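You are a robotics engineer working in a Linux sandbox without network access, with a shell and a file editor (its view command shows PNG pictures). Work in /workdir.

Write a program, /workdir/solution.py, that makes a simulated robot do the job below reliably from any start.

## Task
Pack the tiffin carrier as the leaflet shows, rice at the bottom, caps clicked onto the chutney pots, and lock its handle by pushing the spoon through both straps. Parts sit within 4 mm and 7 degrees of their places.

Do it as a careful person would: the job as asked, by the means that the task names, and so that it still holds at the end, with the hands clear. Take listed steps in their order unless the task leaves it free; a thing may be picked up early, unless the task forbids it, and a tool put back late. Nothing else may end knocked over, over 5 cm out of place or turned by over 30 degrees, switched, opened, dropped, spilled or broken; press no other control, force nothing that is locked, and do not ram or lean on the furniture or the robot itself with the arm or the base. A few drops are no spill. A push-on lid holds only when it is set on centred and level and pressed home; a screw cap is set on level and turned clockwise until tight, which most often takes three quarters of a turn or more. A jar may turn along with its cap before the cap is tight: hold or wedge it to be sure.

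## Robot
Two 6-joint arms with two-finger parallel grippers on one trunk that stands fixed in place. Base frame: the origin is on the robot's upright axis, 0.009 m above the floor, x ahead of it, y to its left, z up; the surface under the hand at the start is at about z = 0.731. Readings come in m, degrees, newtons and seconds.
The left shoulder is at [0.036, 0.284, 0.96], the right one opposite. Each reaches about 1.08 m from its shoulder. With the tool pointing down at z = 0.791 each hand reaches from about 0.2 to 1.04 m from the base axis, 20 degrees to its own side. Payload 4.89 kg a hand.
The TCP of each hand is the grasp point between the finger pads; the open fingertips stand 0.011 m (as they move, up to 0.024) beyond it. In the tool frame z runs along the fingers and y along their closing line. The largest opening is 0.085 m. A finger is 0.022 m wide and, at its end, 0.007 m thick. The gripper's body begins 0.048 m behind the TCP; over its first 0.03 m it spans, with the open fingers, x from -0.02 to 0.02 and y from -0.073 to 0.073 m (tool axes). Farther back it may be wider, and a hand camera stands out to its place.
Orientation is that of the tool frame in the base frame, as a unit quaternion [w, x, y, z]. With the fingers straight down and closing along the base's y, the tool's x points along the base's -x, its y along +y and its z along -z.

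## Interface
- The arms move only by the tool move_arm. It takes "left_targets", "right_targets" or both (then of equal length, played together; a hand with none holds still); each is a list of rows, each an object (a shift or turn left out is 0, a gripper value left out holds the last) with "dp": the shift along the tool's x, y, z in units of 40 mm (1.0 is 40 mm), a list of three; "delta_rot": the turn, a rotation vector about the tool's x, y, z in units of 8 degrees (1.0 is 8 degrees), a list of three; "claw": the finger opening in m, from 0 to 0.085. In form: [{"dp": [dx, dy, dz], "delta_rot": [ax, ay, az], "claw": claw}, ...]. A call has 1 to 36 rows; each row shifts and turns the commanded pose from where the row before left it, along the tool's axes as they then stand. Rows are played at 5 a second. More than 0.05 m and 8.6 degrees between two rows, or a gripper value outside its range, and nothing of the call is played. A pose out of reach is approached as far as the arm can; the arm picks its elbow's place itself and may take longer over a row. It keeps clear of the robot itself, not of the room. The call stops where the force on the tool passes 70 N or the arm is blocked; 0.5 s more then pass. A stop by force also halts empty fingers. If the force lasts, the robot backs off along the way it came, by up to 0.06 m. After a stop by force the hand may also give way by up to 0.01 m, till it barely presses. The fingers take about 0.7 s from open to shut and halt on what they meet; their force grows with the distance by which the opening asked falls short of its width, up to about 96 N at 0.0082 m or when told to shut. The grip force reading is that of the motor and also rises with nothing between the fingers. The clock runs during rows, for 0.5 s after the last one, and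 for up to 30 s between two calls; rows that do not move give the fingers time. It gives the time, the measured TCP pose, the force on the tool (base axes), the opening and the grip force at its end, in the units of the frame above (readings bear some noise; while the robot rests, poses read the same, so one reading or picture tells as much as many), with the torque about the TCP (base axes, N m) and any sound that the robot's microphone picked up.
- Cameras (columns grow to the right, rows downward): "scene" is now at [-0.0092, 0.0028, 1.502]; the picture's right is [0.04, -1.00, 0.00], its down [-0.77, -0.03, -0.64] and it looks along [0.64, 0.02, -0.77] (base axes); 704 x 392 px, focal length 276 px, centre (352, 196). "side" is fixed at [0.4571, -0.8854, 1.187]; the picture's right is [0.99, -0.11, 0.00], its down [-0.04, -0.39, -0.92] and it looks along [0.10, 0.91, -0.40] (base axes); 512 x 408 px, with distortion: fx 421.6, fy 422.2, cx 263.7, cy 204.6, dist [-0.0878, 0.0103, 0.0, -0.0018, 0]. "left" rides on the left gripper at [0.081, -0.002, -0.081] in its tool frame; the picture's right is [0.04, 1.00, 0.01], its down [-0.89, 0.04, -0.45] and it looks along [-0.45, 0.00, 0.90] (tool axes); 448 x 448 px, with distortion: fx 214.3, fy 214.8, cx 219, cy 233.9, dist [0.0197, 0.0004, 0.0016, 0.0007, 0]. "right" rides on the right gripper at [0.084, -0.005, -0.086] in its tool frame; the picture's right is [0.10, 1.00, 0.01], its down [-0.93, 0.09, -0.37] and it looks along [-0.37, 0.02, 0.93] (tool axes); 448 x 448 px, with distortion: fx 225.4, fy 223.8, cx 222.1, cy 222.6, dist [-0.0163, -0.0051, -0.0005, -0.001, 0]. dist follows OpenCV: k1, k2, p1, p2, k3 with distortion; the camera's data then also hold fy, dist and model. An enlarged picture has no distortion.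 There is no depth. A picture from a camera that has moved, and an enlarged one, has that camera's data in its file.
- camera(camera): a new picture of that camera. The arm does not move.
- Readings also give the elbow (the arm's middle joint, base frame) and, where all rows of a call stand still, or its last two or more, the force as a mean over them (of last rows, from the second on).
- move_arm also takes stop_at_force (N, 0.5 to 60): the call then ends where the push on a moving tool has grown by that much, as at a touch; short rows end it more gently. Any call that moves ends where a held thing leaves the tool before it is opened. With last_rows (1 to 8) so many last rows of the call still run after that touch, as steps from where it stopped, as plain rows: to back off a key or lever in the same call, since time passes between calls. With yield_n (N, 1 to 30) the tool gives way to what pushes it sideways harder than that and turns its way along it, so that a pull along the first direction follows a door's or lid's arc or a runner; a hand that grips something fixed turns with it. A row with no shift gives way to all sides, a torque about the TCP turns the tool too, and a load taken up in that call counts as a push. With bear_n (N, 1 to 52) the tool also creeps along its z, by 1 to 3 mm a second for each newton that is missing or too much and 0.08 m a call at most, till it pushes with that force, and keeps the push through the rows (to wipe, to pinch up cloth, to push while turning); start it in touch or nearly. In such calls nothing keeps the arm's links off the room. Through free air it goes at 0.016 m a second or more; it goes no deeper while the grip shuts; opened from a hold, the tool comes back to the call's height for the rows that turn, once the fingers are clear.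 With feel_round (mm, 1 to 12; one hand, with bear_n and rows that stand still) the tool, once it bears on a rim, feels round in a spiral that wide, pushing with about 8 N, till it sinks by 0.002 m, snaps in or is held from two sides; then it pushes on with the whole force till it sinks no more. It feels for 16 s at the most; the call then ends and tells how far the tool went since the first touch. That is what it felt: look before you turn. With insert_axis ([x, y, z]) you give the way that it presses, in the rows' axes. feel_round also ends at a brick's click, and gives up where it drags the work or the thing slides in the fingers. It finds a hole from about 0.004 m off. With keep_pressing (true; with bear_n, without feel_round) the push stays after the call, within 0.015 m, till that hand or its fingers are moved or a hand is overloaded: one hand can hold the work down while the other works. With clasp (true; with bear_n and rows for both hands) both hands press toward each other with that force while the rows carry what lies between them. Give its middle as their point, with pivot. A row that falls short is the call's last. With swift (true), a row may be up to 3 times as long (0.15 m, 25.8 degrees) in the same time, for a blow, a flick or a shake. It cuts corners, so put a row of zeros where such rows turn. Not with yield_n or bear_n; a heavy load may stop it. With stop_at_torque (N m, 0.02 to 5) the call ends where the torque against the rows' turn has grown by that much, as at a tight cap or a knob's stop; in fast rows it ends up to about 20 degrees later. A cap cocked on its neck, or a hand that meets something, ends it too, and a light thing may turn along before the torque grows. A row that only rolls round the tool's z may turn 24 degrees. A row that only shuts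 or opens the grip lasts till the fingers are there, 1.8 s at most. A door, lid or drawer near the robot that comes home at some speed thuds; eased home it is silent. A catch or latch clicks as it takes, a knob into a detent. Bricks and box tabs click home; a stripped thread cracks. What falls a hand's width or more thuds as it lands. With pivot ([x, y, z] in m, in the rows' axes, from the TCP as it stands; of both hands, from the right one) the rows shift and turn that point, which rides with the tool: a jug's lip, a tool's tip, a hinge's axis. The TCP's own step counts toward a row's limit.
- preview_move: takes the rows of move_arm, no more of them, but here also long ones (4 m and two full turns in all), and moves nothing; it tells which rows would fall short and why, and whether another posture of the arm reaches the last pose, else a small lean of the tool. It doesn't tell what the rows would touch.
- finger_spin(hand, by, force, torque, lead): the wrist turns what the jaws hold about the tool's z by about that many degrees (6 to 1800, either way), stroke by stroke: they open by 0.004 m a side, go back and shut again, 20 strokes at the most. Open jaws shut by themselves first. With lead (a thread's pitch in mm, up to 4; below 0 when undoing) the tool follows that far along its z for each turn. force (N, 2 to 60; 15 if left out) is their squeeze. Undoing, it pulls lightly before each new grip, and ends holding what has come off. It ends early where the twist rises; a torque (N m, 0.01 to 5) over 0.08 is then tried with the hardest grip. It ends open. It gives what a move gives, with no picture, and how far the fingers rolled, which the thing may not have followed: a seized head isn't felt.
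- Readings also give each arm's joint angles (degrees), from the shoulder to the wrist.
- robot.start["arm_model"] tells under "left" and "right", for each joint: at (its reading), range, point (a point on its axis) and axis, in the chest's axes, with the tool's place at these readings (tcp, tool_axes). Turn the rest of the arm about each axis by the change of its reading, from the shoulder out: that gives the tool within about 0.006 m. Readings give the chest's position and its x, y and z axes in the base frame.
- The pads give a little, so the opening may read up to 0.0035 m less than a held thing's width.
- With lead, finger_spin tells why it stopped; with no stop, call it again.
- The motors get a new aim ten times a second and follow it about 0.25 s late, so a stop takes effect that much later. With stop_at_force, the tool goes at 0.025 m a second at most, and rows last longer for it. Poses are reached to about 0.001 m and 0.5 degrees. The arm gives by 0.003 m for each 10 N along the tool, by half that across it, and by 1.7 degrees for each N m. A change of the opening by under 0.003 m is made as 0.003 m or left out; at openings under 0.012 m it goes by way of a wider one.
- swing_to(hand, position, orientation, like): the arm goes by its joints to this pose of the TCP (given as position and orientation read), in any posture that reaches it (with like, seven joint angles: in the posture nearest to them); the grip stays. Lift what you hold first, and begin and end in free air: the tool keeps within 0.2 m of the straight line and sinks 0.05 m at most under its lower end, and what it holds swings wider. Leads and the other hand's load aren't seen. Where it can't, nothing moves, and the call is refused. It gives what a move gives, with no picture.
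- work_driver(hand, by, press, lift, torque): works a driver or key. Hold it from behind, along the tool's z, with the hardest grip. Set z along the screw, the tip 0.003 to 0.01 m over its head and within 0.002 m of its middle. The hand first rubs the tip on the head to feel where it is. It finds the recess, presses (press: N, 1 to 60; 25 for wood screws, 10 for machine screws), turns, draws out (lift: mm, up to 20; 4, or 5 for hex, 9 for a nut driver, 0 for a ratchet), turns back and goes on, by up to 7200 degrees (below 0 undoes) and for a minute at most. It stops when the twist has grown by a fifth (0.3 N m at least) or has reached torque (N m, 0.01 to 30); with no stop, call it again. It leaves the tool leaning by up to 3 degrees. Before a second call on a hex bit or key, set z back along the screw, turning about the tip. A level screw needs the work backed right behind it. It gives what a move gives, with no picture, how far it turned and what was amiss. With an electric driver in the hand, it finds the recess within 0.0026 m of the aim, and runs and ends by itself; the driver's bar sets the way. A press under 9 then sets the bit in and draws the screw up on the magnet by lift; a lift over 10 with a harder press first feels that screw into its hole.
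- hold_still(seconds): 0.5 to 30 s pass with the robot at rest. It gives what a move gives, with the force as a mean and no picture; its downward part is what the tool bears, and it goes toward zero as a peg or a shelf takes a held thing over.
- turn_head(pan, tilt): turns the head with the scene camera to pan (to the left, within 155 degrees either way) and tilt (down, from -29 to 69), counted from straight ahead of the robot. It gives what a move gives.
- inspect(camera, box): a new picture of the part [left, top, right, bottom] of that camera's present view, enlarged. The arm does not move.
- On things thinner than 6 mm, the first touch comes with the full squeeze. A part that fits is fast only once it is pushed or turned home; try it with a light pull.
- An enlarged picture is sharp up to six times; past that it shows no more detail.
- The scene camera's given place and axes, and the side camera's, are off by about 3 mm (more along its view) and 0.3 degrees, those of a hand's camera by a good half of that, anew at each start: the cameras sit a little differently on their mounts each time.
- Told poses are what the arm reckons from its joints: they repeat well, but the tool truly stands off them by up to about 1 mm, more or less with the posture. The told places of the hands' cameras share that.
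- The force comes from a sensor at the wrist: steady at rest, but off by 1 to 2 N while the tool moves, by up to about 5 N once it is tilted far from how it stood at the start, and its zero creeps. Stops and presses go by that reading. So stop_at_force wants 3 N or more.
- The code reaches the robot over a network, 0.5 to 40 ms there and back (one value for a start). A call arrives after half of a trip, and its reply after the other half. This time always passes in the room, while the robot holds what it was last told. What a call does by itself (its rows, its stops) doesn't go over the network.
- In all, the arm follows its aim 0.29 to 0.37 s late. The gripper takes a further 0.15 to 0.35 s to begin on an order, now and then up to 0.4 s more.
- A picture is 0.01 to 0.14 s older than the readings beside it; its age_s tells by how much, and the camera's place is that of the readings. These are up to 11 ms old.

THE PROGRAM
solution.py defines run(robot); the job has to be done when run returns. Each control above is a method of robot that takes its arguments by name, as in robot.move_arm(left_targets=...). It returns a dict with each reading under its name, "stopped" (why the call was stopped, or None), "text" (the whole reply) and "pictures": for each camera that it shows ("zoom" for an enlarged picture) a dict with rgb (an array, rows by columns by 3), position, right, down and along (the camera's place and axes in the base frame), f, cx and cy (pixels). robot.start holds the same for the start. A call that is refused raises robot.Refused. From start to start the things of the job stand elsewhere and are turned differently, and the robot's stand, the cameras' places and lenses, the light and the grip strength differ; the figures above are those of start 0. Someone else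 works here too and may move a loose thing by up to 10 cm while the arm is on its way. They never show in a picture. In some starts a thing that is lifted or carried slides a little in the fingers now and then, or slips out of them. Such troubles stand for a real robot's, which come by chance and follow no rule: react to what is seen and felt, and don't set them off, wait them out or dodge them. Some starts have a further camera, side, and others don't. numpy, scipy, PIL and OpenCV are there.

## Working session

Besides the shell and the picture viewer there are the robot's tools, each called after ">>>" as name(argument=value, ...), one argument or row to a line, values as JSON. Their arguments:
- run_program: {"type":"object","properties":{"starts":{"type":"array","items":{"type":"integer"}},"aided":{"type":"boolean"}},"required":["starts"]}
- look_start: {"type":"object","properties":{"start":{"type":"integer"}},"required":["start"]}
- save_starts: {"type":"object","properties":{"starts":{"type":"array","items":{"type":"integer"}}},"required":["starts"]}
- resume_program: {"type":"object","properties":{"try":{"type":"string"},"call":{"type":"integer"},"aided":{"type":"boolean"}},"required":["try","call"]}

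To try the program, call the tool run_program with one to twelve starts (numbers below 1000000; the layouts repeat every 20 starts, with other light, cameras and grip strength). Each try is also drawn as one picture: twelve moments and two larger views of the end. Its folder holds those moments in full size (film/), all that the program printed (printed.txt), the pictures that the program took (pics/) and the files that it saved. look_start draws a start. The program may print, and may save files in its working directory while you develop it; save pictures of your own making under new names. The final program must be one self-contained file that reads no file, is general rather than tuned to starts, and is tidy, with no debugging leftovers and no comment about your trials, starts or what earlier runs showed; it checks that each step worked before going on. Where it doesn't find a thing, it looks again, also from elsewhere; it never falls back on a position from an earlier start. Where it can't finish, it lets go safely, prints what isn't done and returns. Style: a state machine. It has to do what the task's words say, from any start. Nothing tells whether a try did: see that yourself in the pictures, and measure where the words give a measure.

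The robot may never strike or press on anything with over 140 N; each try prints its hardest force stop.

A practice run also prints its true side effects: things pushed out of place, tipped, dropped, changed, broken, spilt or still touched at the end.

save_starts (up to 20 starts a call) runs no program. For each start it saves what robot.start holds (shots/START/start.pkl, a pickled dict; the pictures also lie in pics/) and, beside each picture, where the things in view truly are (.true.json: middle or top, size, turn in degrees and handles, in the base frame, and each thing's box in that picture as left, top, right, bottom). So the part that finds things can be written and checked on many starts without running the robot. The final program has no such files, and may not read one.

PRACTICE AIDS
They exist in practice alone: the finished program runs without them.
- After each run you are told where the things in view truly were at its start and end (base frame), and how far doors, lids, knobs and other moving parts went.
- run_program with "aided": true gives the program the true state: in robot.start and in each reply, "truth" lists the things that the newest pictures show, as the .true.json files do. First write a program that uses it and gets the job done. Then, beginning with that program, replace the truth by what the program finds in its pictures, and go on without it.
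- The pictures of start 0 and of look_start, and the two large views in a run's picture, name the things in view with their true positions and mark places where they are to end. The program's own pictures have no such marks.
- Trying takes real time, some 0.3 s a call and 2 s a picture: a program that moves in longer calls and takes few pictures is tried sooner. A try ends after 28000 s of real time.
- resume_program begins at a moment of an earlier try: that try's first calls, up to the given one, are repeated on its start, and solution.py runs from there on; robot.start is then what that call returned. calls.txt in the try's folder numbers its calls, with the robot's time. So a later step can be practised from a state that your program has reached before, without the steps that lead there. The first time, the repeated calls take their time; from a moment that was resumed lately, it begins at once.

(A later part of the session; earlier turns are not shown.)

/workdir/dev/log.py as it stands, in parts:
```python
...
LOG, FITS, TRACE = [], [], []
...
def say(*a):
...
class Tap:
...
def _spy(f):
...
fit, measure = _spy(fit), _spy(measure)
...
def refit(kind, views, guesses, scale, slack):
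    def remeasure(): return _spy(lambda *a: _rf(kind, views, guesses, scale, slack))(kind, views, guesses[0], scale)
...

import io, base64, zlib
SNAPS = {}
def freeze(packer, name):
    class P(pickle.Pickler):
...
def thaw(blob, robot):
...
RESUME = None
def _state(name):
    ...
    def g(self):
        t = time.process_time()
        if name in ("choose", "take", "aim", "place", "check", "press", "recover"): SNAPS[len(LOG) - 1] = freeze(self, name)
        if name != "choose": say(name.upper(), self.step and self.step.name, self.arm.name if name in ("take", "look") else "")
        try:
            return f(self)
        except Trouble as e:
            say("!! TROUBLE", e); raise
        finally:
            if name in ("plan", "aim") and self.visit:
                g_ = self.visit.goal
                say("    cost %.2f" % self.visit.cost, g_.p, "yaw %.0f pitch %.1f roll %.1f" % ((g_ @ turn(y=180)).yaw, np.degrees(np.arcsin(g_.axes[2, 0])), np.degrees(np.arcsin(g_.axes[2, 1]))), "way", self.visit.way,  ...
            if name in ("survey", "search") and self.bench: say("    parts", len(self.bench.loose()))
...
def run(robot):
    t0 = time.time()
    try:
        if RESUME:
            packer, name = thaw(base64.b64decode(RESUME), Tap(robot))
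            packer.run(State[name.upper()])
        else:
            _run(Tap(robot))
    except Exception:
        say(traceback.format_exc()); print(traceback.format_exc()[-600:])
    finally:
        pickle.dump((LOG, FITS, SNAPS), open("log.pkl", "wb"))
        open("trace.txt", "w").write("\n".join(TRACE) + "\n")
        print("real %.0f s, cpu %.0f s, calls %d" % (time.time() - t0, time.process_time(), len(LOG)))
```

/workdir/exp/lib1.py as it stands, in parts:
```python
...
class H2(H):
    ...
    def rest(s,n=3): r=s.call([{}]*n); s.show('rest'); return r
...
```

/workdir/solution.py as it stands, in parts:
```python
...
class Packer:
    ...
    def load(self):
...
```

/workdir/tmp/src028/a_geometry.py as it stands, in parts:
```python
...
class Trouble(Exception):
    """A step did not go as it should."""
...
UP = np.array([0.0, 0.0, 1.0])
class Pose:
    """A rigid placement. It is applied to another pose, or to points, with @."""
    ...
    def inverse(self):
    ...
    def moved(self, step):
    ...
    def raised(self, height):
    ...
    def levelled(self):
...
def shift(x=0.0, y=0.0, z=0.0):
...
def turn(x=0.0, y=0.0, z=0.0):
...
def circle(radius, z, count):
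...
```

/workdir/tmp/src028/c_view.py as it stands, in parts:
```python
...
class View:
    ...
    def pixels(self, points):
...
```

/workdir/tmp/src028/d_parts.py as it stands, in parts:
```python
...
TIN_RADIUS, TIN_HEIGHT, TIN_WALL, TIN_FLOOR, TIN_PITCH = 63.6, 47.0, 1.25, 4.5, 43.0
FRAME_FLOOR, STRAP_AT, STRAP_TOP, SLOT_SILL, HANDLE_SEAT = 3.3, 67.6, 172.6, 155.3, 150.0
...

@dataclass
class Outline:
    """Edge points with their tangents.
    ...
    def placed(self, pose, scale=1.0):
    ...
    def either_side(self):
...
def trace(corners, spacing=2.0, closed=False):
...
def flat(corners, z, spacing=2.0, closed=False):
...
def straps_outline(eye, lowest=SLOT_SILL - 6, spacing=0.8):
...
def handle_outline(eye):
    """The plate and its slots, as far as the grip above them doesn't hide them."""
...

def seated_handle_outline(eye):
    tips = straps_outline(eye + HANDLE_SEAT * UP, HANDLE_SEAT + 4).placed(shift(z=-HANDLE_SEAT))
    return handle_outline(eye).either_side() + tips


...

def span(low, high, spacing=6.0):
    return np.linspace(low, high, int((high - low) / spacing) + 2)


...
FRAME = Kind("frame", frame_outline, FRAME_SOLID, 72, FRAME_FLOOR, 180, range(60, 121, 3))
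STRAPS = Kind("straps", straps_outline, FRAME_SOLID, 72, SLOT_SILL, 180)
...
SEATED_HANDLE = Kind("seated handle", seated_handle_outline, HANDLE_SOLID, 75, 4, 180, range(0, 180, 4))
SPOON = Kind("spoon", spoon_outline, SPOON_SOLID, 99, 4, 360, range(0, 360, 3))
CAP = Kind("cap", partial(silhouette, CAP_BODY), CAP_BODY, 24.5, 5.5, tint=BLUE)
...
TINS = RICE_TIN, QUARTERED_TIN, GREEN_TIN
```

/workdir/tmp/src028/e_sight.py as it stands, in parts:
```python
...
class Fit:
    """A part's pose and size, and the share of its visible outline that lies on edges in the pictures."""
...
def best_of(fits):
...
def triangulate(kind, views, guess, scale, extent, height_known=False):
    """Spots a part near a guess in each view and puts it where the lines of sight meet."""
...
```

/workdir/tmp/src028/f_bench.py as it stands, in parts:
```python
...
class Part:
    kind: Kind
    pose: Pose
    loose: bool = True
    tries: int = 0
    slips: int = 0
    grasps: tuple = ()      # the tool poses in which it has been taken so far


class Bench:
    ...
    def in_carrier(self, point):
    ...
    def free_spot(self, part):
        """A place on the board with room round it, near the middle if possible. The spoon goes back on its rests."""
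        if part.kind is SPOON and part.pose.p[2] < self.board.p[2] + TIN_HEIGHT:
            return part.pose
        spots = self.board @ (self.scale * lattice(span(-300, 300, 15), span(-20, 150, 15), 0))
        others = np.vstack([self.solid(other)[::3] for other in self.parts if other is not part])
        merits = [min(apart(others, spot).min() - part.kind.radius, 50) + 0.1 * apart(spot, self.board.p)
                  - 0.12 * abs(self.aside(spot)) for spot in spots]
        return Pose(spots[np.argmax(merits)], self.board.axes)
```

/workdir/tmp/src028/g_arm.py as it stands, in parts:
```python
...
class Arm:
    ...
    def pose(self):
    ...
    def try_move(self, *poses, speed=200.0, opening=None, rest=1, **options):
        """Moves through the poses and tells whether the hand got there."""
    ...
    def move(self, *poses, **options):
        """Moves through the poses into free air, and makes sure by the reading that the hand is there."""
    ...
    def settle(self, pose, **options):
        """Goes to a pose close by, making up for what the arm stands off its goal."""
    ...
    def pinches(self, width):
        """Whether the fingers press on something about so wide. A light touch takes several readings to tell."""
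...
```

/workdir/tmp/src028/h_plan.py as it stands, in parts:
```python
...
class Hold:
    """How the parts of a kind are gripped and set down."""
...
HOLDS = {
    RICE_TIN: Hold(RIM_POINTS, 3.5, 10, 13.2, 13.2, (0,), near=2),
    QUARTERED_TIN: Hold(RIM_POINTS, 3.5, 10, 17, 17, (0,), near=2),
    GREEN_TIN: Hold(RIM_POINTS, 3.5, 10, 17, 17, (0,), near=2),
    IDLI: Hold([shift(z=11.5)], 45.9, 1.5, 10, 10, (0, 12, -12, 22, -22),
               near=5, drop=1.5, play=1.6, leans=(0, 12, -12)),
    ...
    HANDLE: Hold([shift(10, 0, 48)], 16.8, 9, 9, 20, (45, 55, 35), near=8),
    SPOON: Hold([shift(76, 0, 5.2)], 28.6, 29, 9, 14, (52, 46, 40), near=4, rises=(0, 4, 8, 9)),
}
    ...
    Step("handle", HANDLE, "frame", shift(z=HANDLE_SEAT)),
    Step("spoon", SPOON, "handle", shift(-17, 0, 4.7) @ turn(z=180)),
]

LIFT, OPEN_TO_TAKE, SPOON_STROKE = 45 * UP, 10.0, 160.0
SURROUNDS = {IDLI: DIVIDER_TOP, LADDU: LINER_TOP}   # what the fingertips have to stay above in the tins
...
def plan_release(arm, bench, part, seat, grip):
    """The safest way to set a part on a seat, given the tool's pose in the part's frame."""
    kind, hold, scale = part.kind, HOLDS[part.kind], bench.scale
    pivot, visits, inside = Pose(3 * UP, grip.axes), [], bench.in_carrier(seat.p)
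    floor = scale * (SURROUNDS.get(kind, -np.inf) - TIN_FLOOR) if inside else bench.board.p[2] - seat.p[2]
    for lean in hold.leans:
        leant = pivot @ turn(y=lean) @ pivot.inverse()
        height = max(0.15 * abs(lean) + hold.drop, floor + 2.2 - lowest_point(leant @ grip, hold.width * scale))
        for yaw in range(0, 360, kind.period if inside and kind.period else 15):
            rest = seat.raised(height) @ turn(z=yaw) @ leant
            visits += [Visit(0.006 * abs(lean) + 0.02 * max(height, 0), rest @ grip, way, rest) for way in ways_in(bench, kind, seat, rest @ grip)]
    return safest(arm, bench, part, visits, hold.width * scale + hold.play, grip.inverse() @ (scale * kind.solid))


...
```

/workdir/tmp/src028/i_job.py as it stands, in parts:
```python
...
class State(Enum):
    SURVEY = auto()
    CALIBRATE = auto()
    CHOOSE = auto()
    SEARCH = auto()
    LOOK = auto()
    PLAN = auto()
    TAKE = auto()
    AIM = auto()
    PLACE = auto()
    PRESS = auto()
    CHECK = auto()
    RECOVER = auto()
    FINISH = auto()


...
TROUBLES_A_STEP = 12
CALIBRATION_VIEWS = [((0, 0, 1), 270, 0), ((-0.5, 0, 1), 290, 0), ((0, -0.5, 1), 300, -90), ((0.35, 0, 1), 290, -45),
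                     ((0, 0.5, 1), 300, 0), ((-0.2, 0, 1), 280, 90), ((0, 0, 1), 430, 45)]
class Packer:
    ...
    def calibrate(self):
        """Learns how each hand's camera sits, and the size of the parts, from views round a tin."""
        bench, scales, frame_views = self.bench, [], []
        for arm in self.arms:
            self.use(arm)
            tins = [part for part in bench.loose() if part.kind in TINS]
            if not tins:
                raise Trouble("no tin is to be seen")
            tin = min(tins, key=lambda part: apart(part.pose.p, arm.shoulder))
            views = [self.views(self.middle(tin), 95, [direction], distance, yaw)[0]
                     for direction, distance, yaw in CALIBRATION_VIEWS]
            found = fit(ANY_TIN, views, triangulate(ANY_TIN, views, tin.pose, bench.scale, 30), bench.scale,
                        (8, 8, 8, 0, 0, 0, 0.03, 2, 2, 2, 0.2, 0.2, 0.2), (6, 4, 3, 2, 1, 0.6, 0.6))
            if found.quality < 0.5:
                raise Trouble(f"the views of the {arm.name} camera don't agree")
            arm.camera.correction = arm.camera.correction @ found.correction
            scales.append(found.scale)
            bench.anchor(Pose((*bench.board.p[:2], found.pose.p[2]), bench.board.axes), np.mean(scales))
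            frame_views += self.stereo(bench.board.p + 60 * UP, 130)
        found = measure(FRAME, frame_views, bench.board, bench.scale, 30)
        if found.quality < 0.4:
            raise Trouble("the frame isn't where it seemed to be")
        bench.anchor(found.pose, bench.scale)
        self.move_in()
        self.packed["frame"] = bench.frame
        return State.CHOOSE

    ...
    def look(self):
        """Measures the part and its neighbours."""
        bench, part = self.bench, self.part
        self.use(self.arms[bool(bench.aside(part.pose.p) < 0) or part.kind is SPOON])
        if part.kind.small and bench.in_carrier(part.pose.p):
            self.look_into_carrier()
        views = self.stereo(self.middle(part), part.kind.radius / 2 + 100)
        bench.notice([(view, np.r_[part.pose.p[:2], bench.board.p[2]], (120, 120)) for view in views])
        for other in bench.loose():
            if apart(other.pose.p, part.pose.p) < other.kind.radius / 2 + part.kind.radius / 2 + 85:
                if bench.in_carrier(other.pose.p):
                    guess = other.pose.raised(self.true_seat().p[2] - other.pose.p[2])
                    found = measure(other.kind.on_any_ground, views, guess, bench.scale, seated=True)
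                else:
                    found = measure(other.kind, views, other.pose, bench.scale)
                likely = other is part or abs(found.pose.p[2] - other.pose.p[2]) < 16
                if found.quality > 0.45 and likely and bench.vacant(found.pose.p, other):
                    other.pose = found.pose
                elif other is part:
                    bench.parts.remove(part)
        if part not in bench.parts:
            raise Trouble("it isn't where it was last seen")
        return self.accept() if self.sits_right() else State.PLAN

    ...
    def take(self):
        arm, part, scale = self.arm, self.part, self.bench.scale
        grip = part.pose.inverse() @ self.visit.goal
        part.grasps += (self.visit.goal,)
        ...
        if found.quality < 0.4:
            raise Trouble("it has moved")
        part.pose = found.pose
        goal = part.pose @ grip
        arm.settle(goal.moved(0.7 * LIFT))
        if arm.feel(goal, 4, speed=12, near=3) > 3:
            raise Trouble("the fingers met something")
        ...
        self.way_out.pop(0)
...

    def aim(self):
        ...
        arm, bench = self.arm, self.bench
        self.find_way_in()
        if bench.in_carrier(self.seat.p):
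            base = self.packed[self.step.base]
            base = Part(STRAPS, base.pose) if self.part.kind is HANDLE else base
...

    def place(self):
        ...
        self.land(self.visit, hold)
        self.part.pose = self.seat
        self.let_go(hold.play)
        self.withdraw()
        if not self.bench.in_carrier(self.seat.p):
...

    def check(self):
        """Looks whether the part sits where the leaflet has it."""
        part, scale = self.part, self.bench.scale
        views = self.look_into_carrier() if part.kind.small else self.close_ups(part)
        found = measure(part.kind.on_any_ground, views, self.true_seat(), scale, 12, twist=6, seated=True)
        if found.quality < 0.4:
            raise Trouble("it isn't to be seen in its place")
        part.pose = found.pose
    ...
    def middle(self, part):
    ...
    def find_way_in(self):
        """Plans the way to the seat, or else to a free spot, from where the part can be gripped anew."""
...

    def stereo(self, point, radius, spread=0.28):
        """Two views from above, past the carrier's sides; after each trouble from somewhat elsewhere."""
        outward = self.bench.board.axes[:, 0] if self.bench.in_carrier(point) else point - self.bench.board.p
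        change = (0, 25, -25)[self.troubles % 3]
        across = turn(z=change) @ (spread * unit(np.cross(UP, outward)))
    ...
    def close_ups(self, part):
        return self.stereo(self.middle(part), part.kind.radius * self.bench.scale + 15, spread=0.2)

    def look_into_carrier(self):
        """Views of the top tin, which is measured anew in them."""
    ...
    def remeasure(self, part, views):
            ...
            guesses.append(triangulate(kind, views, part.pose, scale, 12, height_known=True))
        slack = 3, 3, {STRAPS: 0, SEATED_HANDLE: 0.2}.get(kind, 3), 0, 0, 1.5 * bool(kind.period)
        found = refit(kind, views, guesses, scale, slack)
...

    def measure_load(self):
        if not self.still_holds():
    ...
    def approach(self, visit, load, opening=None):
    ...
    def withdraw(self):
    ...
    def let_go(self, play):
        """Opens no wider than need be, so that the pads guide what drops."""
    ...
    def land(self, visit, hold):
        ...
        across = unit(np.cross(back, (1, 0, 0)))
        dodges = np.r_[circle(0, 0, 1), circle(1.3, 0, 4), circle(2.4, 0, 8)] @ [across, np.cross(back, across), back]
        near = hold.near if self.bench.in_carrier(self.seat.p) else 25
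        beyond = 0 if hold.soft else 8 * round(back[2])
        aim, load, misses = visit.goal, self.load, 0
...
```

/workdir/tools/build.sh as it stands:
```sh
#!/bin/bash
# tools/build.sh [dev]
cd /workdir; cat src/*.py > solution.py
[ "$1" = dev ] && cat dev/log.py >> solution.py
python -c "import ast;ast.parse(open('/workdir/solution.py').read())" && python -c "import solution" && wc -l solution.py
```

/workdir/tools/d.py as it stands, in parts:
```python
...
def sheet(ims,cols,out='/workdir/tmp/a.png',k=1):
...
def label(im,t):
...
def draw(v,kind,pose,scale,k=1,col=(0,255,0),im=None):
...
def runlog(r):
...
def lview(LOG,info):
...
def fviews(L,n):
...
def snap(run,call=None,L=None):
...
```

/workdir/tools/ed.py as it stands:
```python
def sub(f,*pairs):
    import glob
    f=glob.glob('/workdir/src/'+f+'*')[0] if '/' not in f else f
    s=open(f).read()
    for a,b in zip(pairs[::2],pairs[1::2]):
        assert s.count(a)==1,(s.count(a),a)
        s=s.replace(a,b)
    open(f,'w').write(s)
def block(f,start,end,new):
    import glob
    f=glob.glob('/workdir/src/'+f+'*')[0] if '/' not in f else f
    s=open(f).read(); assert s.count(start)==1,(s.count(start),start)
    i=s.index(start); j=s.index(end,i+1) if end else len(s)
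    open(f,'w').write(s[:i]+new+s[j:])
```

View /workdir/tmp/a.png

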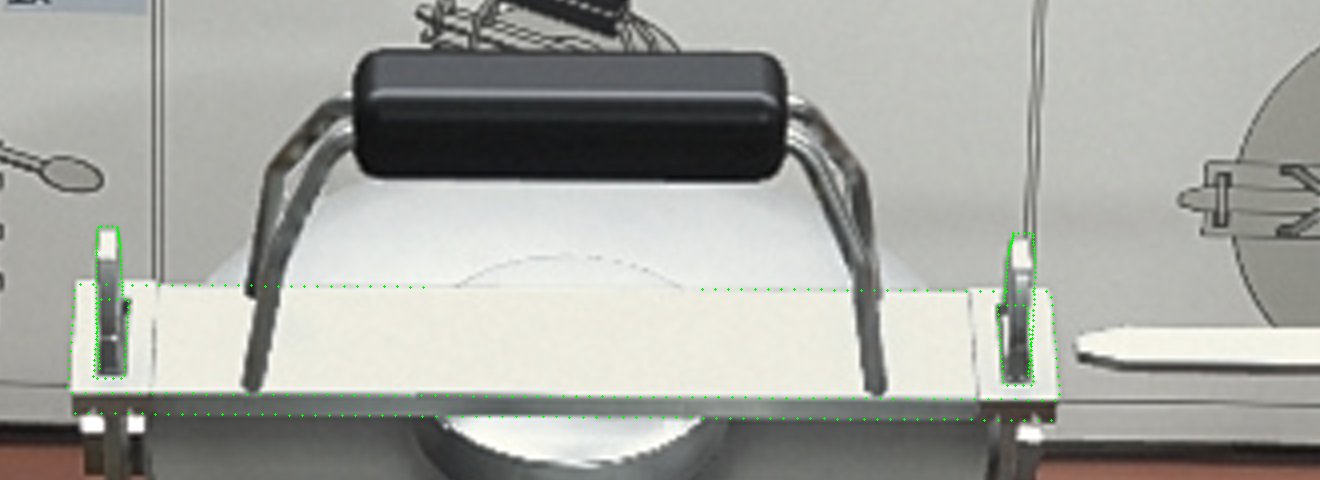

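```bash
cd /workdir
python tools/t.py 028_start29 3 | sed -n 10,26p | cut -c1-220; cat tmp/p1.py | head -30; python tools/f.py 028_start29 $(grep "look cap" runs/028_start29/trace.txt | tail -1 | sed -E 's/.*#([0-9]+).*/\1/')
```

```text
244 !! TROUBLE it isn't where it was last seen
399 #140 measure_load cap q 1.00 [924.8 -358.5 784.4] d [-0. 0.4 0.1] yaw 0.1 tilt 0.2 | err [-0.2 0.5 1.4] tilt* 0
400 AIM cap 1
401 r [905.7 -17.3 987.8] F [-0.8, 0.0, -0.2] w 49.6 g 0.1 stopped in row 13 (right hand): the held thing left the tool; the commanded pose is now the measured one ['heard: thud']
401 !! TROUBLE the right arm did not get where it was sent
449 LOOK cap 2 right
454 #156 remeasure cap q 0.57 [924.9 -52.8 741.9] d [0.5 -0.1 -2.5] yaw 0.0 tilt 0.0 | err [-0.1 0.2 -3.1] tilt* 14
454 #157 look cap q 0.78 [922.8 -52.6 746.8] d [-0.1 -0. -5.] yaw -4.5 tilt 15.3 | err [-0.6 0.4 1.6] tilt* 14
454 !! TROUBLE it isn't where it was last seen
459 #158 remeasure cap q 0.70 [924.2 -52.7 745.1] d [-0.1 0.4 0.5] yaw -4.5 tilt 0.0 | err [-0.8 0.3 0.1] tilt* 14
459 #159 look cap q 0.89 [922.7 -52.7 744.9] d [-0.1 -0.2 -2.] yaw -4.4 tilt 14.3 | err [-0.8 0.2 -0.3] tilt* 14
459 PLAN cap 2
459 !! TROUBLE no hand can get at it
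464 #160 remeasure cap q 0.60 [924. -52.8 745.3] d [-0.4 -0.2 1.3] yaw -4.4 tilt 0.0 | err [-1. 0.2 0.3] tilt* 14
464 #161 look cap q 0.88 [922.8 -52.7 745.1] d [0.1 0. 0.3] yaw -7.9 tilt 14.1 | err [-0.8 0. -0.1] tilt* 14
464 PLAN cap 2
464 !! TROUBLE no hand can get at it
import sys,time; sys.path.insert(0,'/workdir/tools')
from d import *
def show(v):
    g_=v.goal; print("cost %.2f" % v.cost, g_.p, "yaw %.0f pitch %.1f roll %.1f" % ((g_ @ turn(y=180)).yaw, np.degrees(np.arcsin(g_.axes[2, 0])), np.degrees(np.arcsin(g_.axes[2, 1]))))
for r,c in (('021_start2',228),('021_start3',220),('021_start4',551)):
    P=snap(r,c); t=time.time()
    try:
        P.plan(); show(P.visit); grip=P.part.pose.inverse()@P.visit.goal; print(grip.p, grip.axes[2], lowest_point(P.visit.goal,45)-P.bench.table,time.time()-t)
        v=plan_release(P.arm,P.bench,P.part,P.seat,grip); show(v); print(v.rest.p-P.seat.p, v.rest.tilt)
    except Trouble as e: print(e)
```

View /workdir/tmp/a.png

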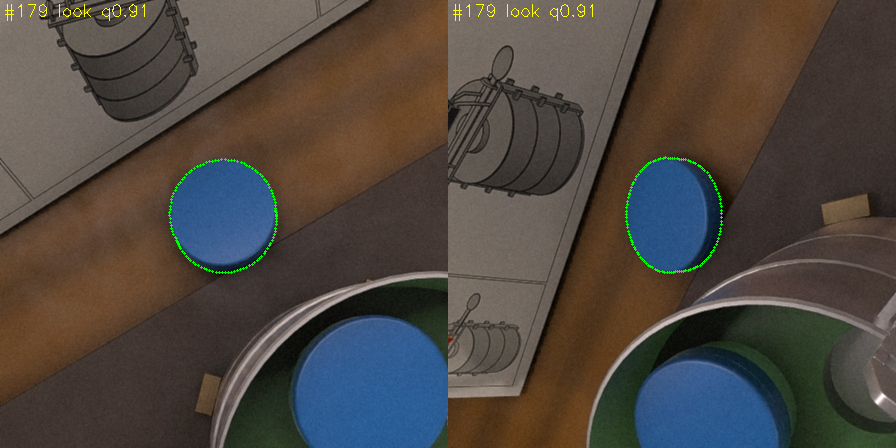

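```bash
cd /workdir && cat > tmp/e.py <<'EOF'
import sys; sys.path.insert(0,'/workdir/tools')
from ed import *
block('d_','def seated_handle_outline','def span(','''def lower_edge(eye, ends, half_width, z):
    """The lower edge of a bar's side, if the eye is far enough to that side to make it out."""
    edge = flat([(x, np.copysign(half_width, eye[1])) for x in ends], z, 3).either_side()
    return edge if abs(eye[1]) > 0.6 * eye[2] else edge[:0]


def seated_handle_outline(eye):
    tips = straps_outline(eye + HANDLE_SEAT * UP, HANDLE_SEAT + 4).placed(shift(z=-HANDLE_SEAT))
    return handle_outline(eye).either_side() + tips + lower_edge(eye, (-73.6, 73.6), 12.25, 0)


def spoon_outline(eye):
    stem = flat([(55, 4.25), (-90, 4.25)], 5.3, 3) + flat([(-90, -4.25), (55, -4.25)], 5.3, 3)
    tip = trace([(-90, 4.25, 5.3), (-99, 2, 4.6), (-99, -2, 4.6), (-90, -4.25, 5.3)], 0.4)
    bowl = trace(circle(1, 5.1, 60) * (20.7, 14.4, 1) + (78, 0, 0), 1.2, closed=True)
    return stem + tip + bowl[bowl.points[:, 0] > 58] + lower_edge(eye, (-90, 55), 4.25, 3)


''')
sub('d_','SPOON_SOLID, 99, 4, 360','SPOON_SOLID, 99, 5, 360')
sub('h_','Hold([shift(76, 0, 5.2)]','Hold([shift(77.5, 0, 7.3)]','shift(-17, 0, 4.7)','shift(-17, 0, 4.3)','45 * UP, 10.0, 160.0','45 * UP, 10.0, 166.0')
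sub('e_','@dataclass\nclass Look','''def sight_spoon(view, handle, spoon, scale):
    """The spoon as seen from the side. The view is laid onto the handle first, so that its errors cancel."""
    found = fit(SEATED_HANDLE, [view], triangulate(SEATED_HANDLE, [view], handle, scale, 22, height_known=True),
                scale, (3, 3, 0, 0, 0, 1))
    if found.quality < 0.45:
        return Fit(spoon, scale, 0.0, Pose())
    view.pose = handle @ found.pose.inverse() @ view.pose
    bowl, kind = shift(x=78 * scale), SPOON.on_any_ground
    guesses = [spoon @ bowl @ turn(y=pitch).raised(z) @ bowl.inverse()
               for z, pitch in product(span(-6, 6, 1.6), span(-8, 8, 0.7))]
    guesses.sort(key=partial(support, kind, [view], scale), reverse=True)
    return best_of(fit(kind, [view], guess @ shift(x=x), scale, (3, 0, 3, 0, 2))
                   for guess, x in product(guesses[:8], (0, 4, -4)))


@dataclass
class Look''')
sub('i_','''    PRESS = auto()
''','''    THREAD = auto()
    PRESS = auto()
''',
'''        self.find_way_in()
        return State.PLACE
''','''        self.find_way_in()
        return State.THREAD if self.part.kind is SPOON and bench.in_carrier(self.seat.p) else State.PLACE
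''',
'''        self.part.pose = self.seat
        self.let_go(hold.play)
''','''        self.part.pose = self.visit.rest.levelled()
        self.let_go(hold.play)
''',
'''    def check(self):''','''    def thread(self):
        """Pushes the spoon through one strap after the other, lined up before each with the head's camera."""
        arm, seat, scale = self.arm, self.seat, self.bench.scale
        self.approach(self.visit, self.load)
        neck, misses = shift(x=58 * scale), 0
        for _ in range(30):
            to_go = self.measure_spoon()
            if abs(to_go) < 1.3:
                self.part.pose = seat
                self.let_go(HOLDS[SPOON].play)
                self.withdraw()
                return State.CHECK
            aside, up, _ = DODGES[misses % len(DODGES)] / 2.7
            aim = seat @ neck @ turn(0, up, aside) @ neck.inverse() @ self.held.inverse()
            stop, speed = next(leg for leg in SPOON_LEGS if leg[0] < max(to_go - 5, 1))
            back = scale * seat.axes[:, 0]
            arm.settle(aim.moved(to_go * back))
            self.way_out[0] = aim.moved(SPOON_STROKE * back)
            if not arm.try_move(aim.moved(stop * back), speed=speed, stop_at_force=3):
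                arm.move(arm.goal.moved(5 * back), speed=20, rest=2)
                misses += 1
        raise Trouble("it doesn't go through the straps")

    def check(self):''',
'''        views = self.look_into_carrier() if part.kind.small else self.close_ups(part)
''','''        views = self.look_into_carrier() if part.kind.small else self.close_ups(part)
        if part.kind is SPOON:
            self.remeasure(self.packed["handle"], views)
''',
'''    def measure_load(self):''','''    def measure_spoon(self):
        """Sees how the spoon lies against the handle; returns how far it has yet to go."""
        arm, scale = self.arm, self.bench.scale
        if not arm.pinches(HOLDS[SPOON].width * scale):
            raise Trouble("it slipped out of the fingers")
        view = self.head.view(self.seat @ (70, 0, 0), 115)
        found = sight_spoon(view, self.packed["handle"].pose, arm.pose @ self.held, scale)
        if found.quality > 0.45:
            self.held = arm.pose.inverse() @ found.pose
        return (self.seat.inverse() @ arm.pose @ self.held).p[0] / scale

    def measure_load(self):''',
'''        dodges = np.r_[circle(0, 0, 1), circle(1.3, 0, 4), circle(2.4, 0, 8)] @ [across, np.cross(back, across), back]
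''','''        dodges = DODGES @ [across, np.cross(back, across), back]
''',
'beyond = 0 if hold.soft else 8 * round(back[2])','beyond = 0 if hold.soft else 8',
'''CALIBRATION_VIEWS =''','''DODGES = np.r_[circle(0, 0, 1), circle(1.5, 0, 4), circle(2.8, 0, 8)]   # where to try next when a part catches
SPOON_LEGS = (138, 3.5), (24, 20), (0, 3.5)     # how far the spoon has yet to go after each push, and its speed
CALIBRATION_VIEWS =''',
'''        views = self.stereo(self.middle(part), part.kind.radius / 2 + 100)
''','''        views = self.stereo(part, part.kind.radius / 2 + 100)
''',
'self.stereo(bench.board.p + 60 * UP, 130)','self.stereo(Part(FRAME, bench.board.raised(60)), 130)',
'return self.stereo(self.middle(part), part.kind.radius * self.bench.scale + 15, spread=0.2)','return self.stereo(part, part.kind.radius * self.bench.scale + 15, spread=0.2 if part.kind.small or part.kind in TINS else 0.28)',
'def stereo(self, point, radius, spread=0.28):','def stereo(self, part, radius, spread=0.28):',
'''        outward = self.bench.board.axes[:, 0] if self.bench.in_carrier(point) else point - self.bench.board.p
''','''        point, board = self.middle(part), self.bench.board
        outward = board.axes[:, 0] if self.bench.in_carrier(point) else point - board.p
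        outward = part.pose.axes[:, 0] if part.kind is SPOON else outward
''',
'{STRAPS: 0, SEATED_HANDLE: 0.2}','{FRAME: 0, STRAPS: 0, SEATED_HANDLE: 0.2}',
'''        part.pose = found.pose
        goal = part.pose @ grip
''','''        part.pose = found.pose
        part.home = part.home or part.pose
        goal = part.pose @ grip
''')
sub('f_','''    grasps: tuple = ()      # the tool poses in which it has been taken so far
''','''    grasps: tuple = ()      # the tool poses in which it has been taken so far
    home: Pose = None       # where it lay when it was first taken
''','''        if part.kind is SPOON and part.pose.p[2] < self.board.p[2] + TIN_HEIGHT:
            return part.pose
''','''        if part.kind is SPOON:
            return part.home or part.pose
''')
sub('h_','kind.period if inside and kind.period else 15','kind.period if (inside or kind is SPOON) and kind.period else 15')
sub('/workdir/dev/log.py','''

import io, base64''','''
_ss = sight_spoon
def sight_spoon(view, handle, spoon, scale):
    def measure_spoon(): return _spy(lambda *a: _ss(view, handle, spoon, scale))(SPOON, [view], spoon, scale)
    before = view.pose
    r = measure_spoon(); c = before.inverse() @ view.pose
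    FITS[-1]["views"] = [(view.info[0], (c.p, c.axes), None, None)]; FITS[-1]["handle"] = (handle.p, handle.axes)
    e = handle.inverse() @ r.pose
    say("      rel tip", e @ (-99 * scale, 0, 0) / scale, "neck", e @ (58 * scale, 0, 0) / scale)
    return r


import io, base64''','"place", "check"','"place", "thread", "check"')
EOF
python tmp/e.py; tools/build.sh dev; cat > tmp/m5.py <<'EOF'
import sys,time; sys.path.insert(0,'/workdir/tools')
from d import *
np.set_printoptions(precision=2)
L=runlog('029_start20'); P=snap('028_start20',597); s=P.bench.scale; H=P.packed['handle'].pose.raised(2.6)
def toolof(rep,h='right'):
    w,x,y,z=rep[h+'_orientation']; return Pose(1000*np.array(rep[h+'_position']),Rotation.from_quat([x,y,z,w]).as_matrix())
ims=[]
for i,j in ((5,4),(6,4),(92,90)):
    v=lview(L[0],(i,((0,0,0),np.eye(3)),None,None)); t=time.time()
    g=(toolof(L[0][j][2])@P.held).raised(-2.1)
    f=sight_spoon(v,H,g,s); print(f.quality,f.pose@(0,0,3),f.pose.p-g.p,f.pose.tilt,time.time()-t,[(t['centre'],t['tilt']) for t in L[0][i][2]['truth'] if 'spoon' in t['name']])
    im=draw(v,SPOON,f.pose,s,3.5); c=(3.5*v.pixels(f.pose.p)).astype(int); ims.append(im[c[1]-130:c[1]+120,max(0,c[0]-760):c[0]+760])
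sheet(ims,1)
EOF
python tmp/m5.py
```

```text
1852 solution.py
0.6878321675994361 [ 705.29 -141.36  893.85] [-0.22  3.89 -0.95] 0.37733940464388904 0.3837926387786865 [([0.705, -0.145, 0.894], 1)]
0.837845533629552 [ 705.38 -143.1   893.94] [-0.12  2.14 -0.86] 0.42039989739128597 0.3959674835205078 [([0.705, -0.144, 0.894], 1)]
0.8000782875521503 [ 705.47 -144.12  889.76] [ 0.05 -0.76 -9.36] 6.684082529357008 0.3987858295440674 [([0.705, -0.144, 0.889], 7)]
```

View /workdir/tmp/a.png

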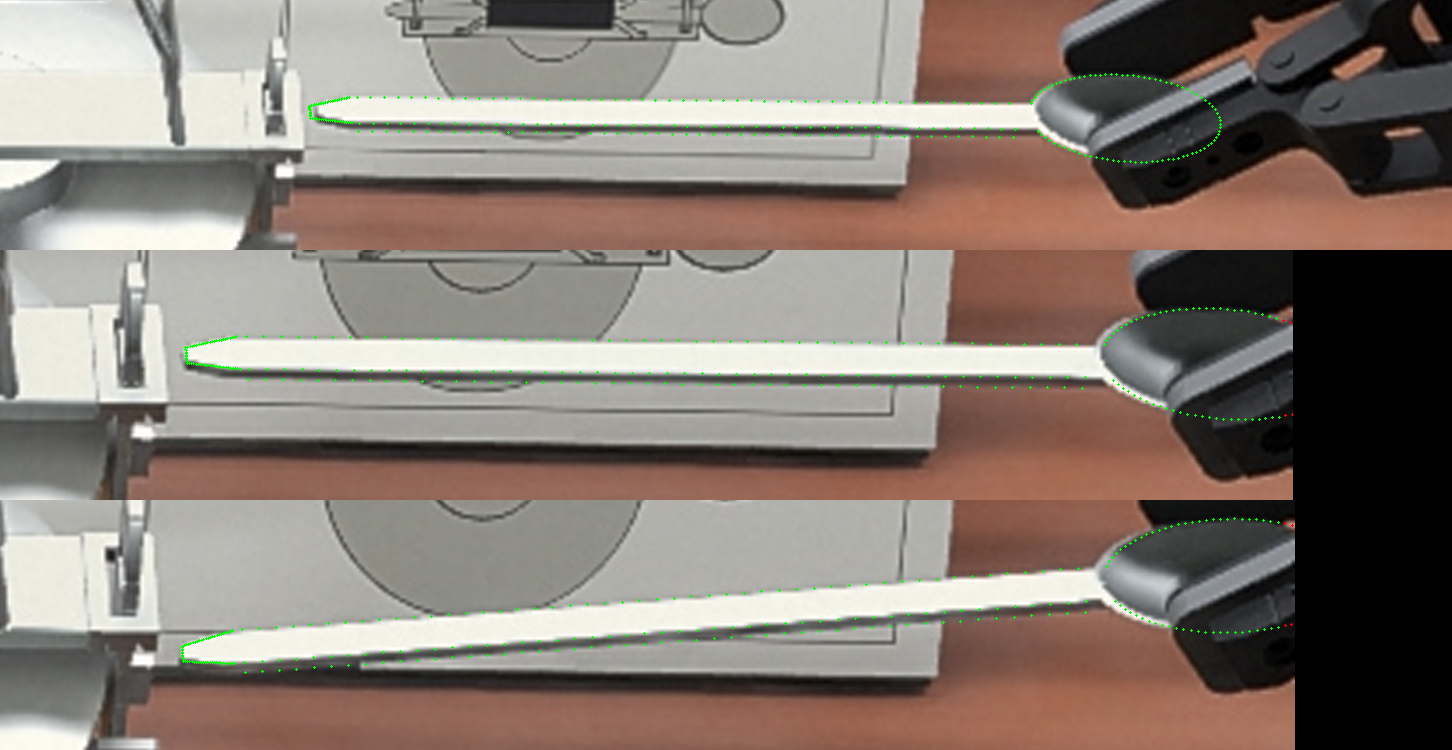

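```bash
cd /workdir && cat > tmp/e.py <<'EOF'
import sys; sys.path.insert(0,'/workdir/tools')
from ed import *
sub('d_','''    stem = flat([(55, 4.25), (-90, 4.25)], 5.3, 3) + flat([(-90, -4.25), (55, -4.25)], 5.3, 3)
    tip = trace([(-90, 4.25, 5.3), (-99, 2, 4.6), (-99, -2, 4.6), (-90, -4.25, 5.3)], 0.4)
''','''    stem = flat([(55, 4.25), (-92, 4.25)], 5.3, 3) + flat([(-92, -4.25), (55, -4.25)], 5.3, 3)
    tip = trace([(-92, 4.25, 5.3), (-99, 2, 4.6), (-99, -2, 4.6), (-92, -4.25, 5.3)], 0.4)
''')
sub('e_','''    return best_of(fit(kind, [view], guess @ shift(x=x), scale, (3, 0, 3, 0, 2))
                   for guess, x in product(guesses[:8], (0, 4, -4)))
''','''    return best_of(refit(kind, [view], [guess @ shift(x) for x in (0, 4, -4)], scale, (3, 0, 3, 0, 2))
                   for guess in guesses[:6])
''')
sub('/workdir/dev/log.py','thaw(base64.b64decode(RESUME), Tap(robot))','thaw(base64.b64decode(RESUME[min(RESUME, key=lambda t: abs(t - robot.start["time_s"]))]), Tap(robot))')
EOF
python tmp/e.py; python tmp/m5.py; cat > tools/resume.sh <<'EOF'
#!/bin/bash
# tools/resume.sh RUN:CALL ... [extra.py] : dev build that goes on from those snapshots (told apart by the robot's time)
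cd /workdir; tools/build.sh dev; python - "$@" <<'PY'
import pickle,base64,sys
R={}; extra=''
for a in sys.argv[1:]:
    if ':' not in a: extra=open(a).read(); continue
    r,c=a.split(':'); S=pickle.load(open('runs/%s/log.pkl'%r,'rb'))[2]
    t=[float(l.split()[1]) for l in open('runs/%s/calls.txt'%r) if l.split()[0]==c][0]
    R[t]=base64.b64encode(S[int(c)]); print(a,t)
open('solution.py','a').write('\nRESUME=%r\n'%R+extra)
PY
EOF
grep -m1 "LOOK spoon" runs/028_start25/trace.txt; tools/resume.sh 028_start20:578 028_start21:595 028_start43:603
```

```text
0.6773895775848924 [ 705.43 -144.06  893.9 ] [-0.07  1.19 -0.9 ] 0.44554792778778657 0.3839845657348633 [([0.705, -0.145, 0.894], 1)]
0.8153409575681394 [ 705.48 -144.98  893.89] [-0.02  0.26 -0.91] 0.4197147487624606 0.4000356197357178 [([0.705, -0.144, 0.894], 1)]
0.8049657189673073 [ 705.47 -144.15  889.8 ] [ 0.05 -0.79 -9.33] 6.650471073841539 0.4057793617248535 [([0.705, -0.144, 0.889], 7)]
 582 LOOK spoon right
1852 solution.py
028_start20:578 1032.9
028_start21:595 1009.4
028_start43:603 1101.6
```

>>> resume_program(
  try="028_start20",
  call=578,
  aided=true,
)

```text
start 20: the program ran to its end; ended at 1121 s after 47 calls; force stops 0; side effects: none; picture: runs/030_start20/film.png
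truly, at the start (base frame, m): lemon rice tin middle [0.543, 0.198, 0.765], turned 90.0 degrees; quartered tiffin tin middle [0.547, -0.185, 0.765], turned 28.0 degrees; green lined tiffin tin middle [0.72, 0.209, 0.765], turned 128.0 degrees; small idli middle [0.508, -0.338, 0.753], turned -135.0 degrees; small idli middle [0.495, 0.426, 0.742], turned -145.0 degrees; small idli middle [0.628, 0.367, 0.753], turned -174.0 degrees; small idli middle [0.794, 0.385, 0.745], turned 48.0 degrees; chutney pot middle [0.68, 0.393, 0.756], turned 78.0 degrees; laddu middle [0.62, 0.148, 0.758], turned 24.0 degrees; chutney pot middle [0.681, -0.281, 0.756], turned -163.0 degrees; laddu middle [0.646, -0.071, 0.758], turned -7.0 degrees; tiffin lid middle [0.711, -0.173, 0.751], turned -32.0 degrees; tiffin carrier handle middle [0.578, 0.012, 0.77], turned -68.0 degrees; long locking spoon middle [0.511, 0.021, 0.755], turned -88.0 degrees; blue pot cap middle [0.616, -0.292, 0.748], turned 21.0 degrees; blue pot cap middle [0.801, -0.325, 0.744], turned -16.0 degrees
truly, at the end (base frame, m): lemon rice tin middle [0.695, 0.031, 0.769], turned 93.0 degrees; quartered tiffin tin middle [0.696, 0.032, 0.812], turned 93.0 degrees; green lined tiffin tin middle [0.697, 0.031, 0.855], turned 93.0 degrees; small idli middle [0.668, 0.057, 0.804], turned -32.0 degrees; small idli middle [0.721, 0.059, 0.804], turned -177.0 degrees; small idli middle [0.721, 0.008, 0.804], turned -80.0 degrees; small idli middle [0.67, 0.005, 0.804], turned 92.0 degrees; chutney pot middle [0.666, 0.029, 0.849], turned 141.0 degrees; laddu middle [0.699, -0.01, 0.852], turned 11.0 degrees; chutney pot middle [0.729, 0.032, 0.849], turned -115.0 degrees; laddu middle [0.696, 0.07, 0.852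], turned 72.0 degrees; tiffin lid middle [0.697, 0.03, 0.883], turned -14.0 degrees; tiffin carrier handle middle [0.696, 0.031, 0.92], turned 93.0 degrees; long locking spoon middle [0.697, 0.015, 0.898], turned -87.0 degrees; blue pot cap middle [0.729, 0.032, 0.862], turned -6.0 degrees; blue pot cap middle [0.666, 0.029, 0.862], turned 17.0 degrees
The tiffin carrier is packed and locked.
real 71 s, cpu 5 s, calls 48
```

>>> resume_program(
  try="028_start43",
  call=603,
  aided=true,
)

```text
start 43: the program ran to its end; ended at 1215 s after 56 calls; force stops 0; side effects: none; picture: runs/031_start43/film.png
truly, at the start (base frame, m): lemon rice tin middle [0.48, 0.201, 0.774], turned -151.0 degrees; quartered tiffin tin middle [0.641, 0.242, 0.774], turned -109.0 degrees; green lined tiffin tin middle [0.511, -0.198, 0.774], turned 35.0 degrees; small idli middle [0.659, -0.3, 0.761], turned 7.0 degrees; small idli middle [0.468, 0.421, 0.749], turned 98.0 degrees; small idli middle [0.584, 0.422, 0.754], turned 77.0 degrees; small idli middle [0.723, 0.389, 0.752], turned 39.0 degrees; chutney pot middle [0.461, -0.324, 0.764], turned 85.0 degrees; laddu middle [0.56, 0.111, 0.766], turned 169.0 degrees; chutney pot middle [0.406, 0.358, 0.764], turned 147.0 degrees; laddu middle [0.397, 0.034, 0.755], turned -111.0 degrees; tiffin lid middle [0.673, -0.174, 0.759], turned 82.0 degrees; tiffin carrier handle middle [0.508, 0.005, 0.778], turned -89.0 degrees; long locking spoon middle [0.462, 0.012, 0.763], turned -87.0 degrees; blue pot cap middle [0.574, -0.292, 0.756], turned 33.0 degrees; blue pot cap middle [0.797, -0.379, 0.744], turned -91.0 degrees
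truly, at the end (base frame, m): lemon rice tin middle [0.645, 0.031, 0.777], turned -84.0 degrees; quartered tiffin tin middle [0.645, 0.031, 0.821], turned -84.0 degrees; green lined tiffin tin middle [0.645, 0.03, 0.864], turned 97.0 degrees; small idli middle [0.672, 0.009, 0.812], turned 174.0 degrees; small idli middle [0.67, 0.06, 0.812], turned 74.0 degrees; small idli middle [0.618, 0.054, 0.812], turned 150.0 degrees; small idli middle [0.623, 0.0, 0.812], turned 94.0 degrees; chutney pot middle [0.678, 0.034, 0.859], turned 47.0 degrees; laddu middle [0.64, 0.07, 0.861], turned -48.0 degrees; chutney pot middle [0.613, 0.026, 0.859], turned -175.0 degrees; laddu middle [0.649, -0.01, 0.861], turned -14.0 degrees; tiffin lid middle [0.645, 0.03, 0.893], turned 118.0 degrees; tiffin carrier handle middle [0.645, 0.03, 0.93], turned -84.0 degrees; long locking spoon middle [0.646, 0.012, 0.908], turned -84.0 degrees; blue pot cap middle [0.613, 0.026, 0.872], turned 55.0 degrees; blue pot cap middle [0.678, 0.034, 0.872], turned -69.0 degrees
spoon: the right arm was stopped on its way
The tiffin carrier is packed and locked.
real 81 s, cpu 6 s, calls 57
```

```bash
cd /workdir; python tools/t.py 030 0 99 | grep -v "remeasure spoon" | cut -c1-170; python tools/t.py 031 20 99 | grep -v "remeasure spoon"| cut -c1-170 | sed -n '/THREAD/,$p'; cat > tools/sp.py <<'EOF'
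# head views of the threading
import sys; sys.path.insert(0,'/workdir/tools')
from d import *
ims=[]
for r in sys.argv[1:]:
    r,*ns=r.split(':'); L=runlog(r)
    for n,F in enumerate(L[1]):
        if F['who']!='measure_spoon' or ns and str(n) not in ns: continue
        k,vs,g,p,s=fviews(L,n); v=vs[0]
        im=draw(v,SPOON,p,s,2); c=(2*v.pixels(p.p)).astype(int); ims.append(label(im[c[1]-80:c[1]+60,max(0,c[0]-400):c[0]+400],'%s #%d q%.2f'%(r,n,F['quality'])))
sheet(ims,2)
EOF
python tools/sp.py 030 031
```

```text
== 030_start20
0 LOOK spoon right
4 #1 look spoon q 0.80 [511.4 20.6 752.1] d [-0.5 0.9 -3.8] yaw -87.6 tilt 0.0 | err [0.4 -0.4 0.1] yaw 0.4 tilt* 0
4 PLAN spoon
4 cost 0.34 [515.1 -68.5 768.8] yaw -88 pitch 52.0 roll 0.0 way [0. 0. 45.] cpu 0.1
4 TAKE spoon right
7 #2 take spoon q 0.88 [511. 19.5 753.1] d [-0.3 -1.1 1.1] yaw -87.5 tilt 0.0 | err [0. -1.5 1.1] yaw 0.5 tilt* 0
9 r feel [514.8 -69.9 769.6] F [-1.0, -5.8, -3.7] w 38.1 g 0.1
10 r claw 29.7 [514.7 -69.9 769.6] F [-0.7, -5.6, -3.5] w 29.9 g 0.1
11 r claw 0.0 [514.7 -70. 769.6] F [-0.9, -5.8, -3.5] w 28.8 g 26.6
12 r {'stop_at_force': 5} [514.8 -68.8 813.3] F [-0.6, -6.2, -4.4] w 28.8 g 27.1
13 #3 measure_load spoon q 0.92 [511.1 20.5 796.6] d [-0.3 -0.1 -0.1] yaw -87.7 tilt 0.2 | err [0.2 -1.5 0.6] yaw 0.3 tilt* 0
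14 AIM spoon
18 #4 remeasure seated handle q 0.60 [696.3 31.9 889.4] d [-0. 2.9 -0.] yaw 93.0 tilt 0.0
19 #5 measure_load spoon q 0.93 [619.7 -56. 992.7] d [0.2 0.8 -0.7] yaw -86.8 tilt 0.3 | err [0.7 -1. 0.7] yaw 0.2 tilt* 0
19 cost 0.15 [701.5 -75.3 910.] yaw -87 pitch 52.7 roll 0.1 way [8.7 -164.9 0.] cpu 0.3
19 THREAD spoon
22 #12 measure_spoon spoon q 0.77 [706.4 -148.6 889.4] d [-0.1 1.8 -3.8] yaw -87.2 tilt 0.4 | err [0.4 1.4 -2.6] yaw -0.2 tilt* 0
22 rel tip [-82.7 -1. 0.7] neck [-239.7 -0.3 -0.4]
24 r {'stop_at_force': 3} [709.6 -227.3 914.2] F [-0.7, -6.6, -4.4] w 28.8 g 27.0 TOUCH
26 #19 measure_spoon spoon q 0.80 [704.3 -139.2 893.] d [-0. 0.9 -0.8] yaw -86.8 tilt 0.7 | err [0.3 1.8 -3.] yaw 0.2 tilt* 1
26 rel tip [-73.2 1.4 2.4] neck [-230.2 0.9 4.3]
28 r {'stop_at_force': 3} [709.6 -215.2 914.2] F [-0.8, -6.0, -5.3] w 28.8 g 26.7
29 #26 measure_spoon spoon q 0.76 [704.2 -122.2 893.9] d [0. -0.1 -0.2] yaw -86.4 tilt 0.2 | err [0.2 1.8 -2.1] yaw 0.6 tilt* 0
29 rel tip [-56.1 1.3 4.2] neck [-213.1 -0.4 4.7]
31 r {'stop_at_force': 3} [703.2 -101.9 913.5] F [-0.8, -6.0, -4.6] w 28.8 g 26.9
32 #33 measure_spoon spoon q 0.56 [697.8 -9.7 893.1] d [0. -0.7 -0.] yaw -86.4 tilt 0.4 | err [-0.2 1.4 -1.9] yaw 0.6 tilt* 1
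32 rel tip [57.2 1.8 3.1] neck [-99.8 0. 4.1]
35 r {'stop_at_force': 3} [701.9 -77.9 913.7] F [-0.5, -6.0, -4.4] w 28.8 g 26.9
36 #40 measure_spoon spoon q 0.55 [696.6 13.3 893.6] d [0.1 -1.2 -0.3] yaw -86.4 tilt 0.4 | err [-0.4 0.3 -2.4] yaw 0.6 tilt* 1
36 rel tip [80.3 1.8 3.6] neck [-76.6 0.1 4.7]
38 r {'stop_at_force': 3} [701.8 -76.1 913.3] F [-1.0, -6.2, -4.3] w 28.8 g 26.7
39 #41 measure_spoon spoon q 0.00 [697.4 15.3 894.1] d [0. 0. 0.] yaw -86.9 tilt 0.2 | err [0.4 0.3 -1.9] yaw 0.1 tilt* 0
39 rel tip [82.4 -0.1 5.] neck [-74.6 -0.2 4.6]
40 r claw 38.4 [701.8 -76.2 913.3] F [-1.1, -6.2, -4.2] w 38.7 g 0.0
42 CHECK spoon
46 #42 remeasure seated handle q 0.56 [696.5 32.1 889.4] d [0.2 0.3 -0.] yaw 93.5 tilt 0.0
46 #45 check spoon q 0.75 [697.7 13.9 895.3] d [0.1 -1.4 1.7] yaw -86.9 tilt 0.0 | err [0.7 -1.1 0.3] yaw 0.1 tilt* 0
46 FINISH None
35 THREAD spoon
38 #16 measure_spoon spoon q 0.79 [665. -156.5 906.1] d [0.2 -1.5 -1.1] yaw -84.0 tilt 0.4 | err [1. -0.5 -0.9] yaw 0.0 tilt* 0
38 rel tip [-86.1 -0.3 4.] neck [-243.1 -0.6 2.8]
41 r {'stop_at_force': 3} [669.9 -216.9 925.6] F [-0.2, -3.6, -6.2] w 28.1 g 29.4
42 #23 measure_spoon spoon q 0.77 [661. -126.2 907.1] d [-0. 0.2 -0.2] yaw -84.0 tilt 0.6 | err [1. -0.2 -0.9] yaw 0.0 tilt* 1
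42 rel tip [-56. 0.4 3.6] neck [-213. 0.3 4.6]
44 r {'stop_at_force': 3} [658.2 -101.7 924.7] F [-0.1, -4.1, -6.2] w 28.1 g 29.9
45 #30 measure_spoon spoon q 0.65 [649.1 -10.6 907.3] d [-0. 0.3 0.6] yaw -84.0 tilt 0.3 | err [1.1 0.4 -0.7] yaw 0.0 tilt* 0
45 rel tip [58.6 0.3 4.9] neck [-98.4 0.1 4.2]
47 r {'stop_at_force': 3} [655.6 -78. 924.7] F [-0.5, -3.6, -6.3] w 28.1 g 29.5
48 #37 measure_spoon spoon q 0.58 [646.6 12.1 908.] d [0.1 -1.1 0.7] yaw -84.0 tilt 0.2 | err [0.6 -0.9 -0.] yaw 0.0 tilt* 0
48 rel tip [81. 0.4 4.9] neck [-76. 0.2 5.3]
49 r claw 39.0 [655.6 -78. 924.8] F [0.5, -3.4, -5.6] w 38.8 g 0.0
51 CHECK spoon
55 #38 remeasure seated handle q 0.57 [645. 30.1 902.7] d [-0.1 -0.2 -0.1] yaw 96.0 tilt 0.0
55 #41 check spoon q 0.74 [646.4 13. 907.] d [-0.3 0.1 -0.1] yaw -84.1 tilt 0.0 | err [0.4 1. 2.] yaw -0.1 tilt* 0
55 FINISH None
```

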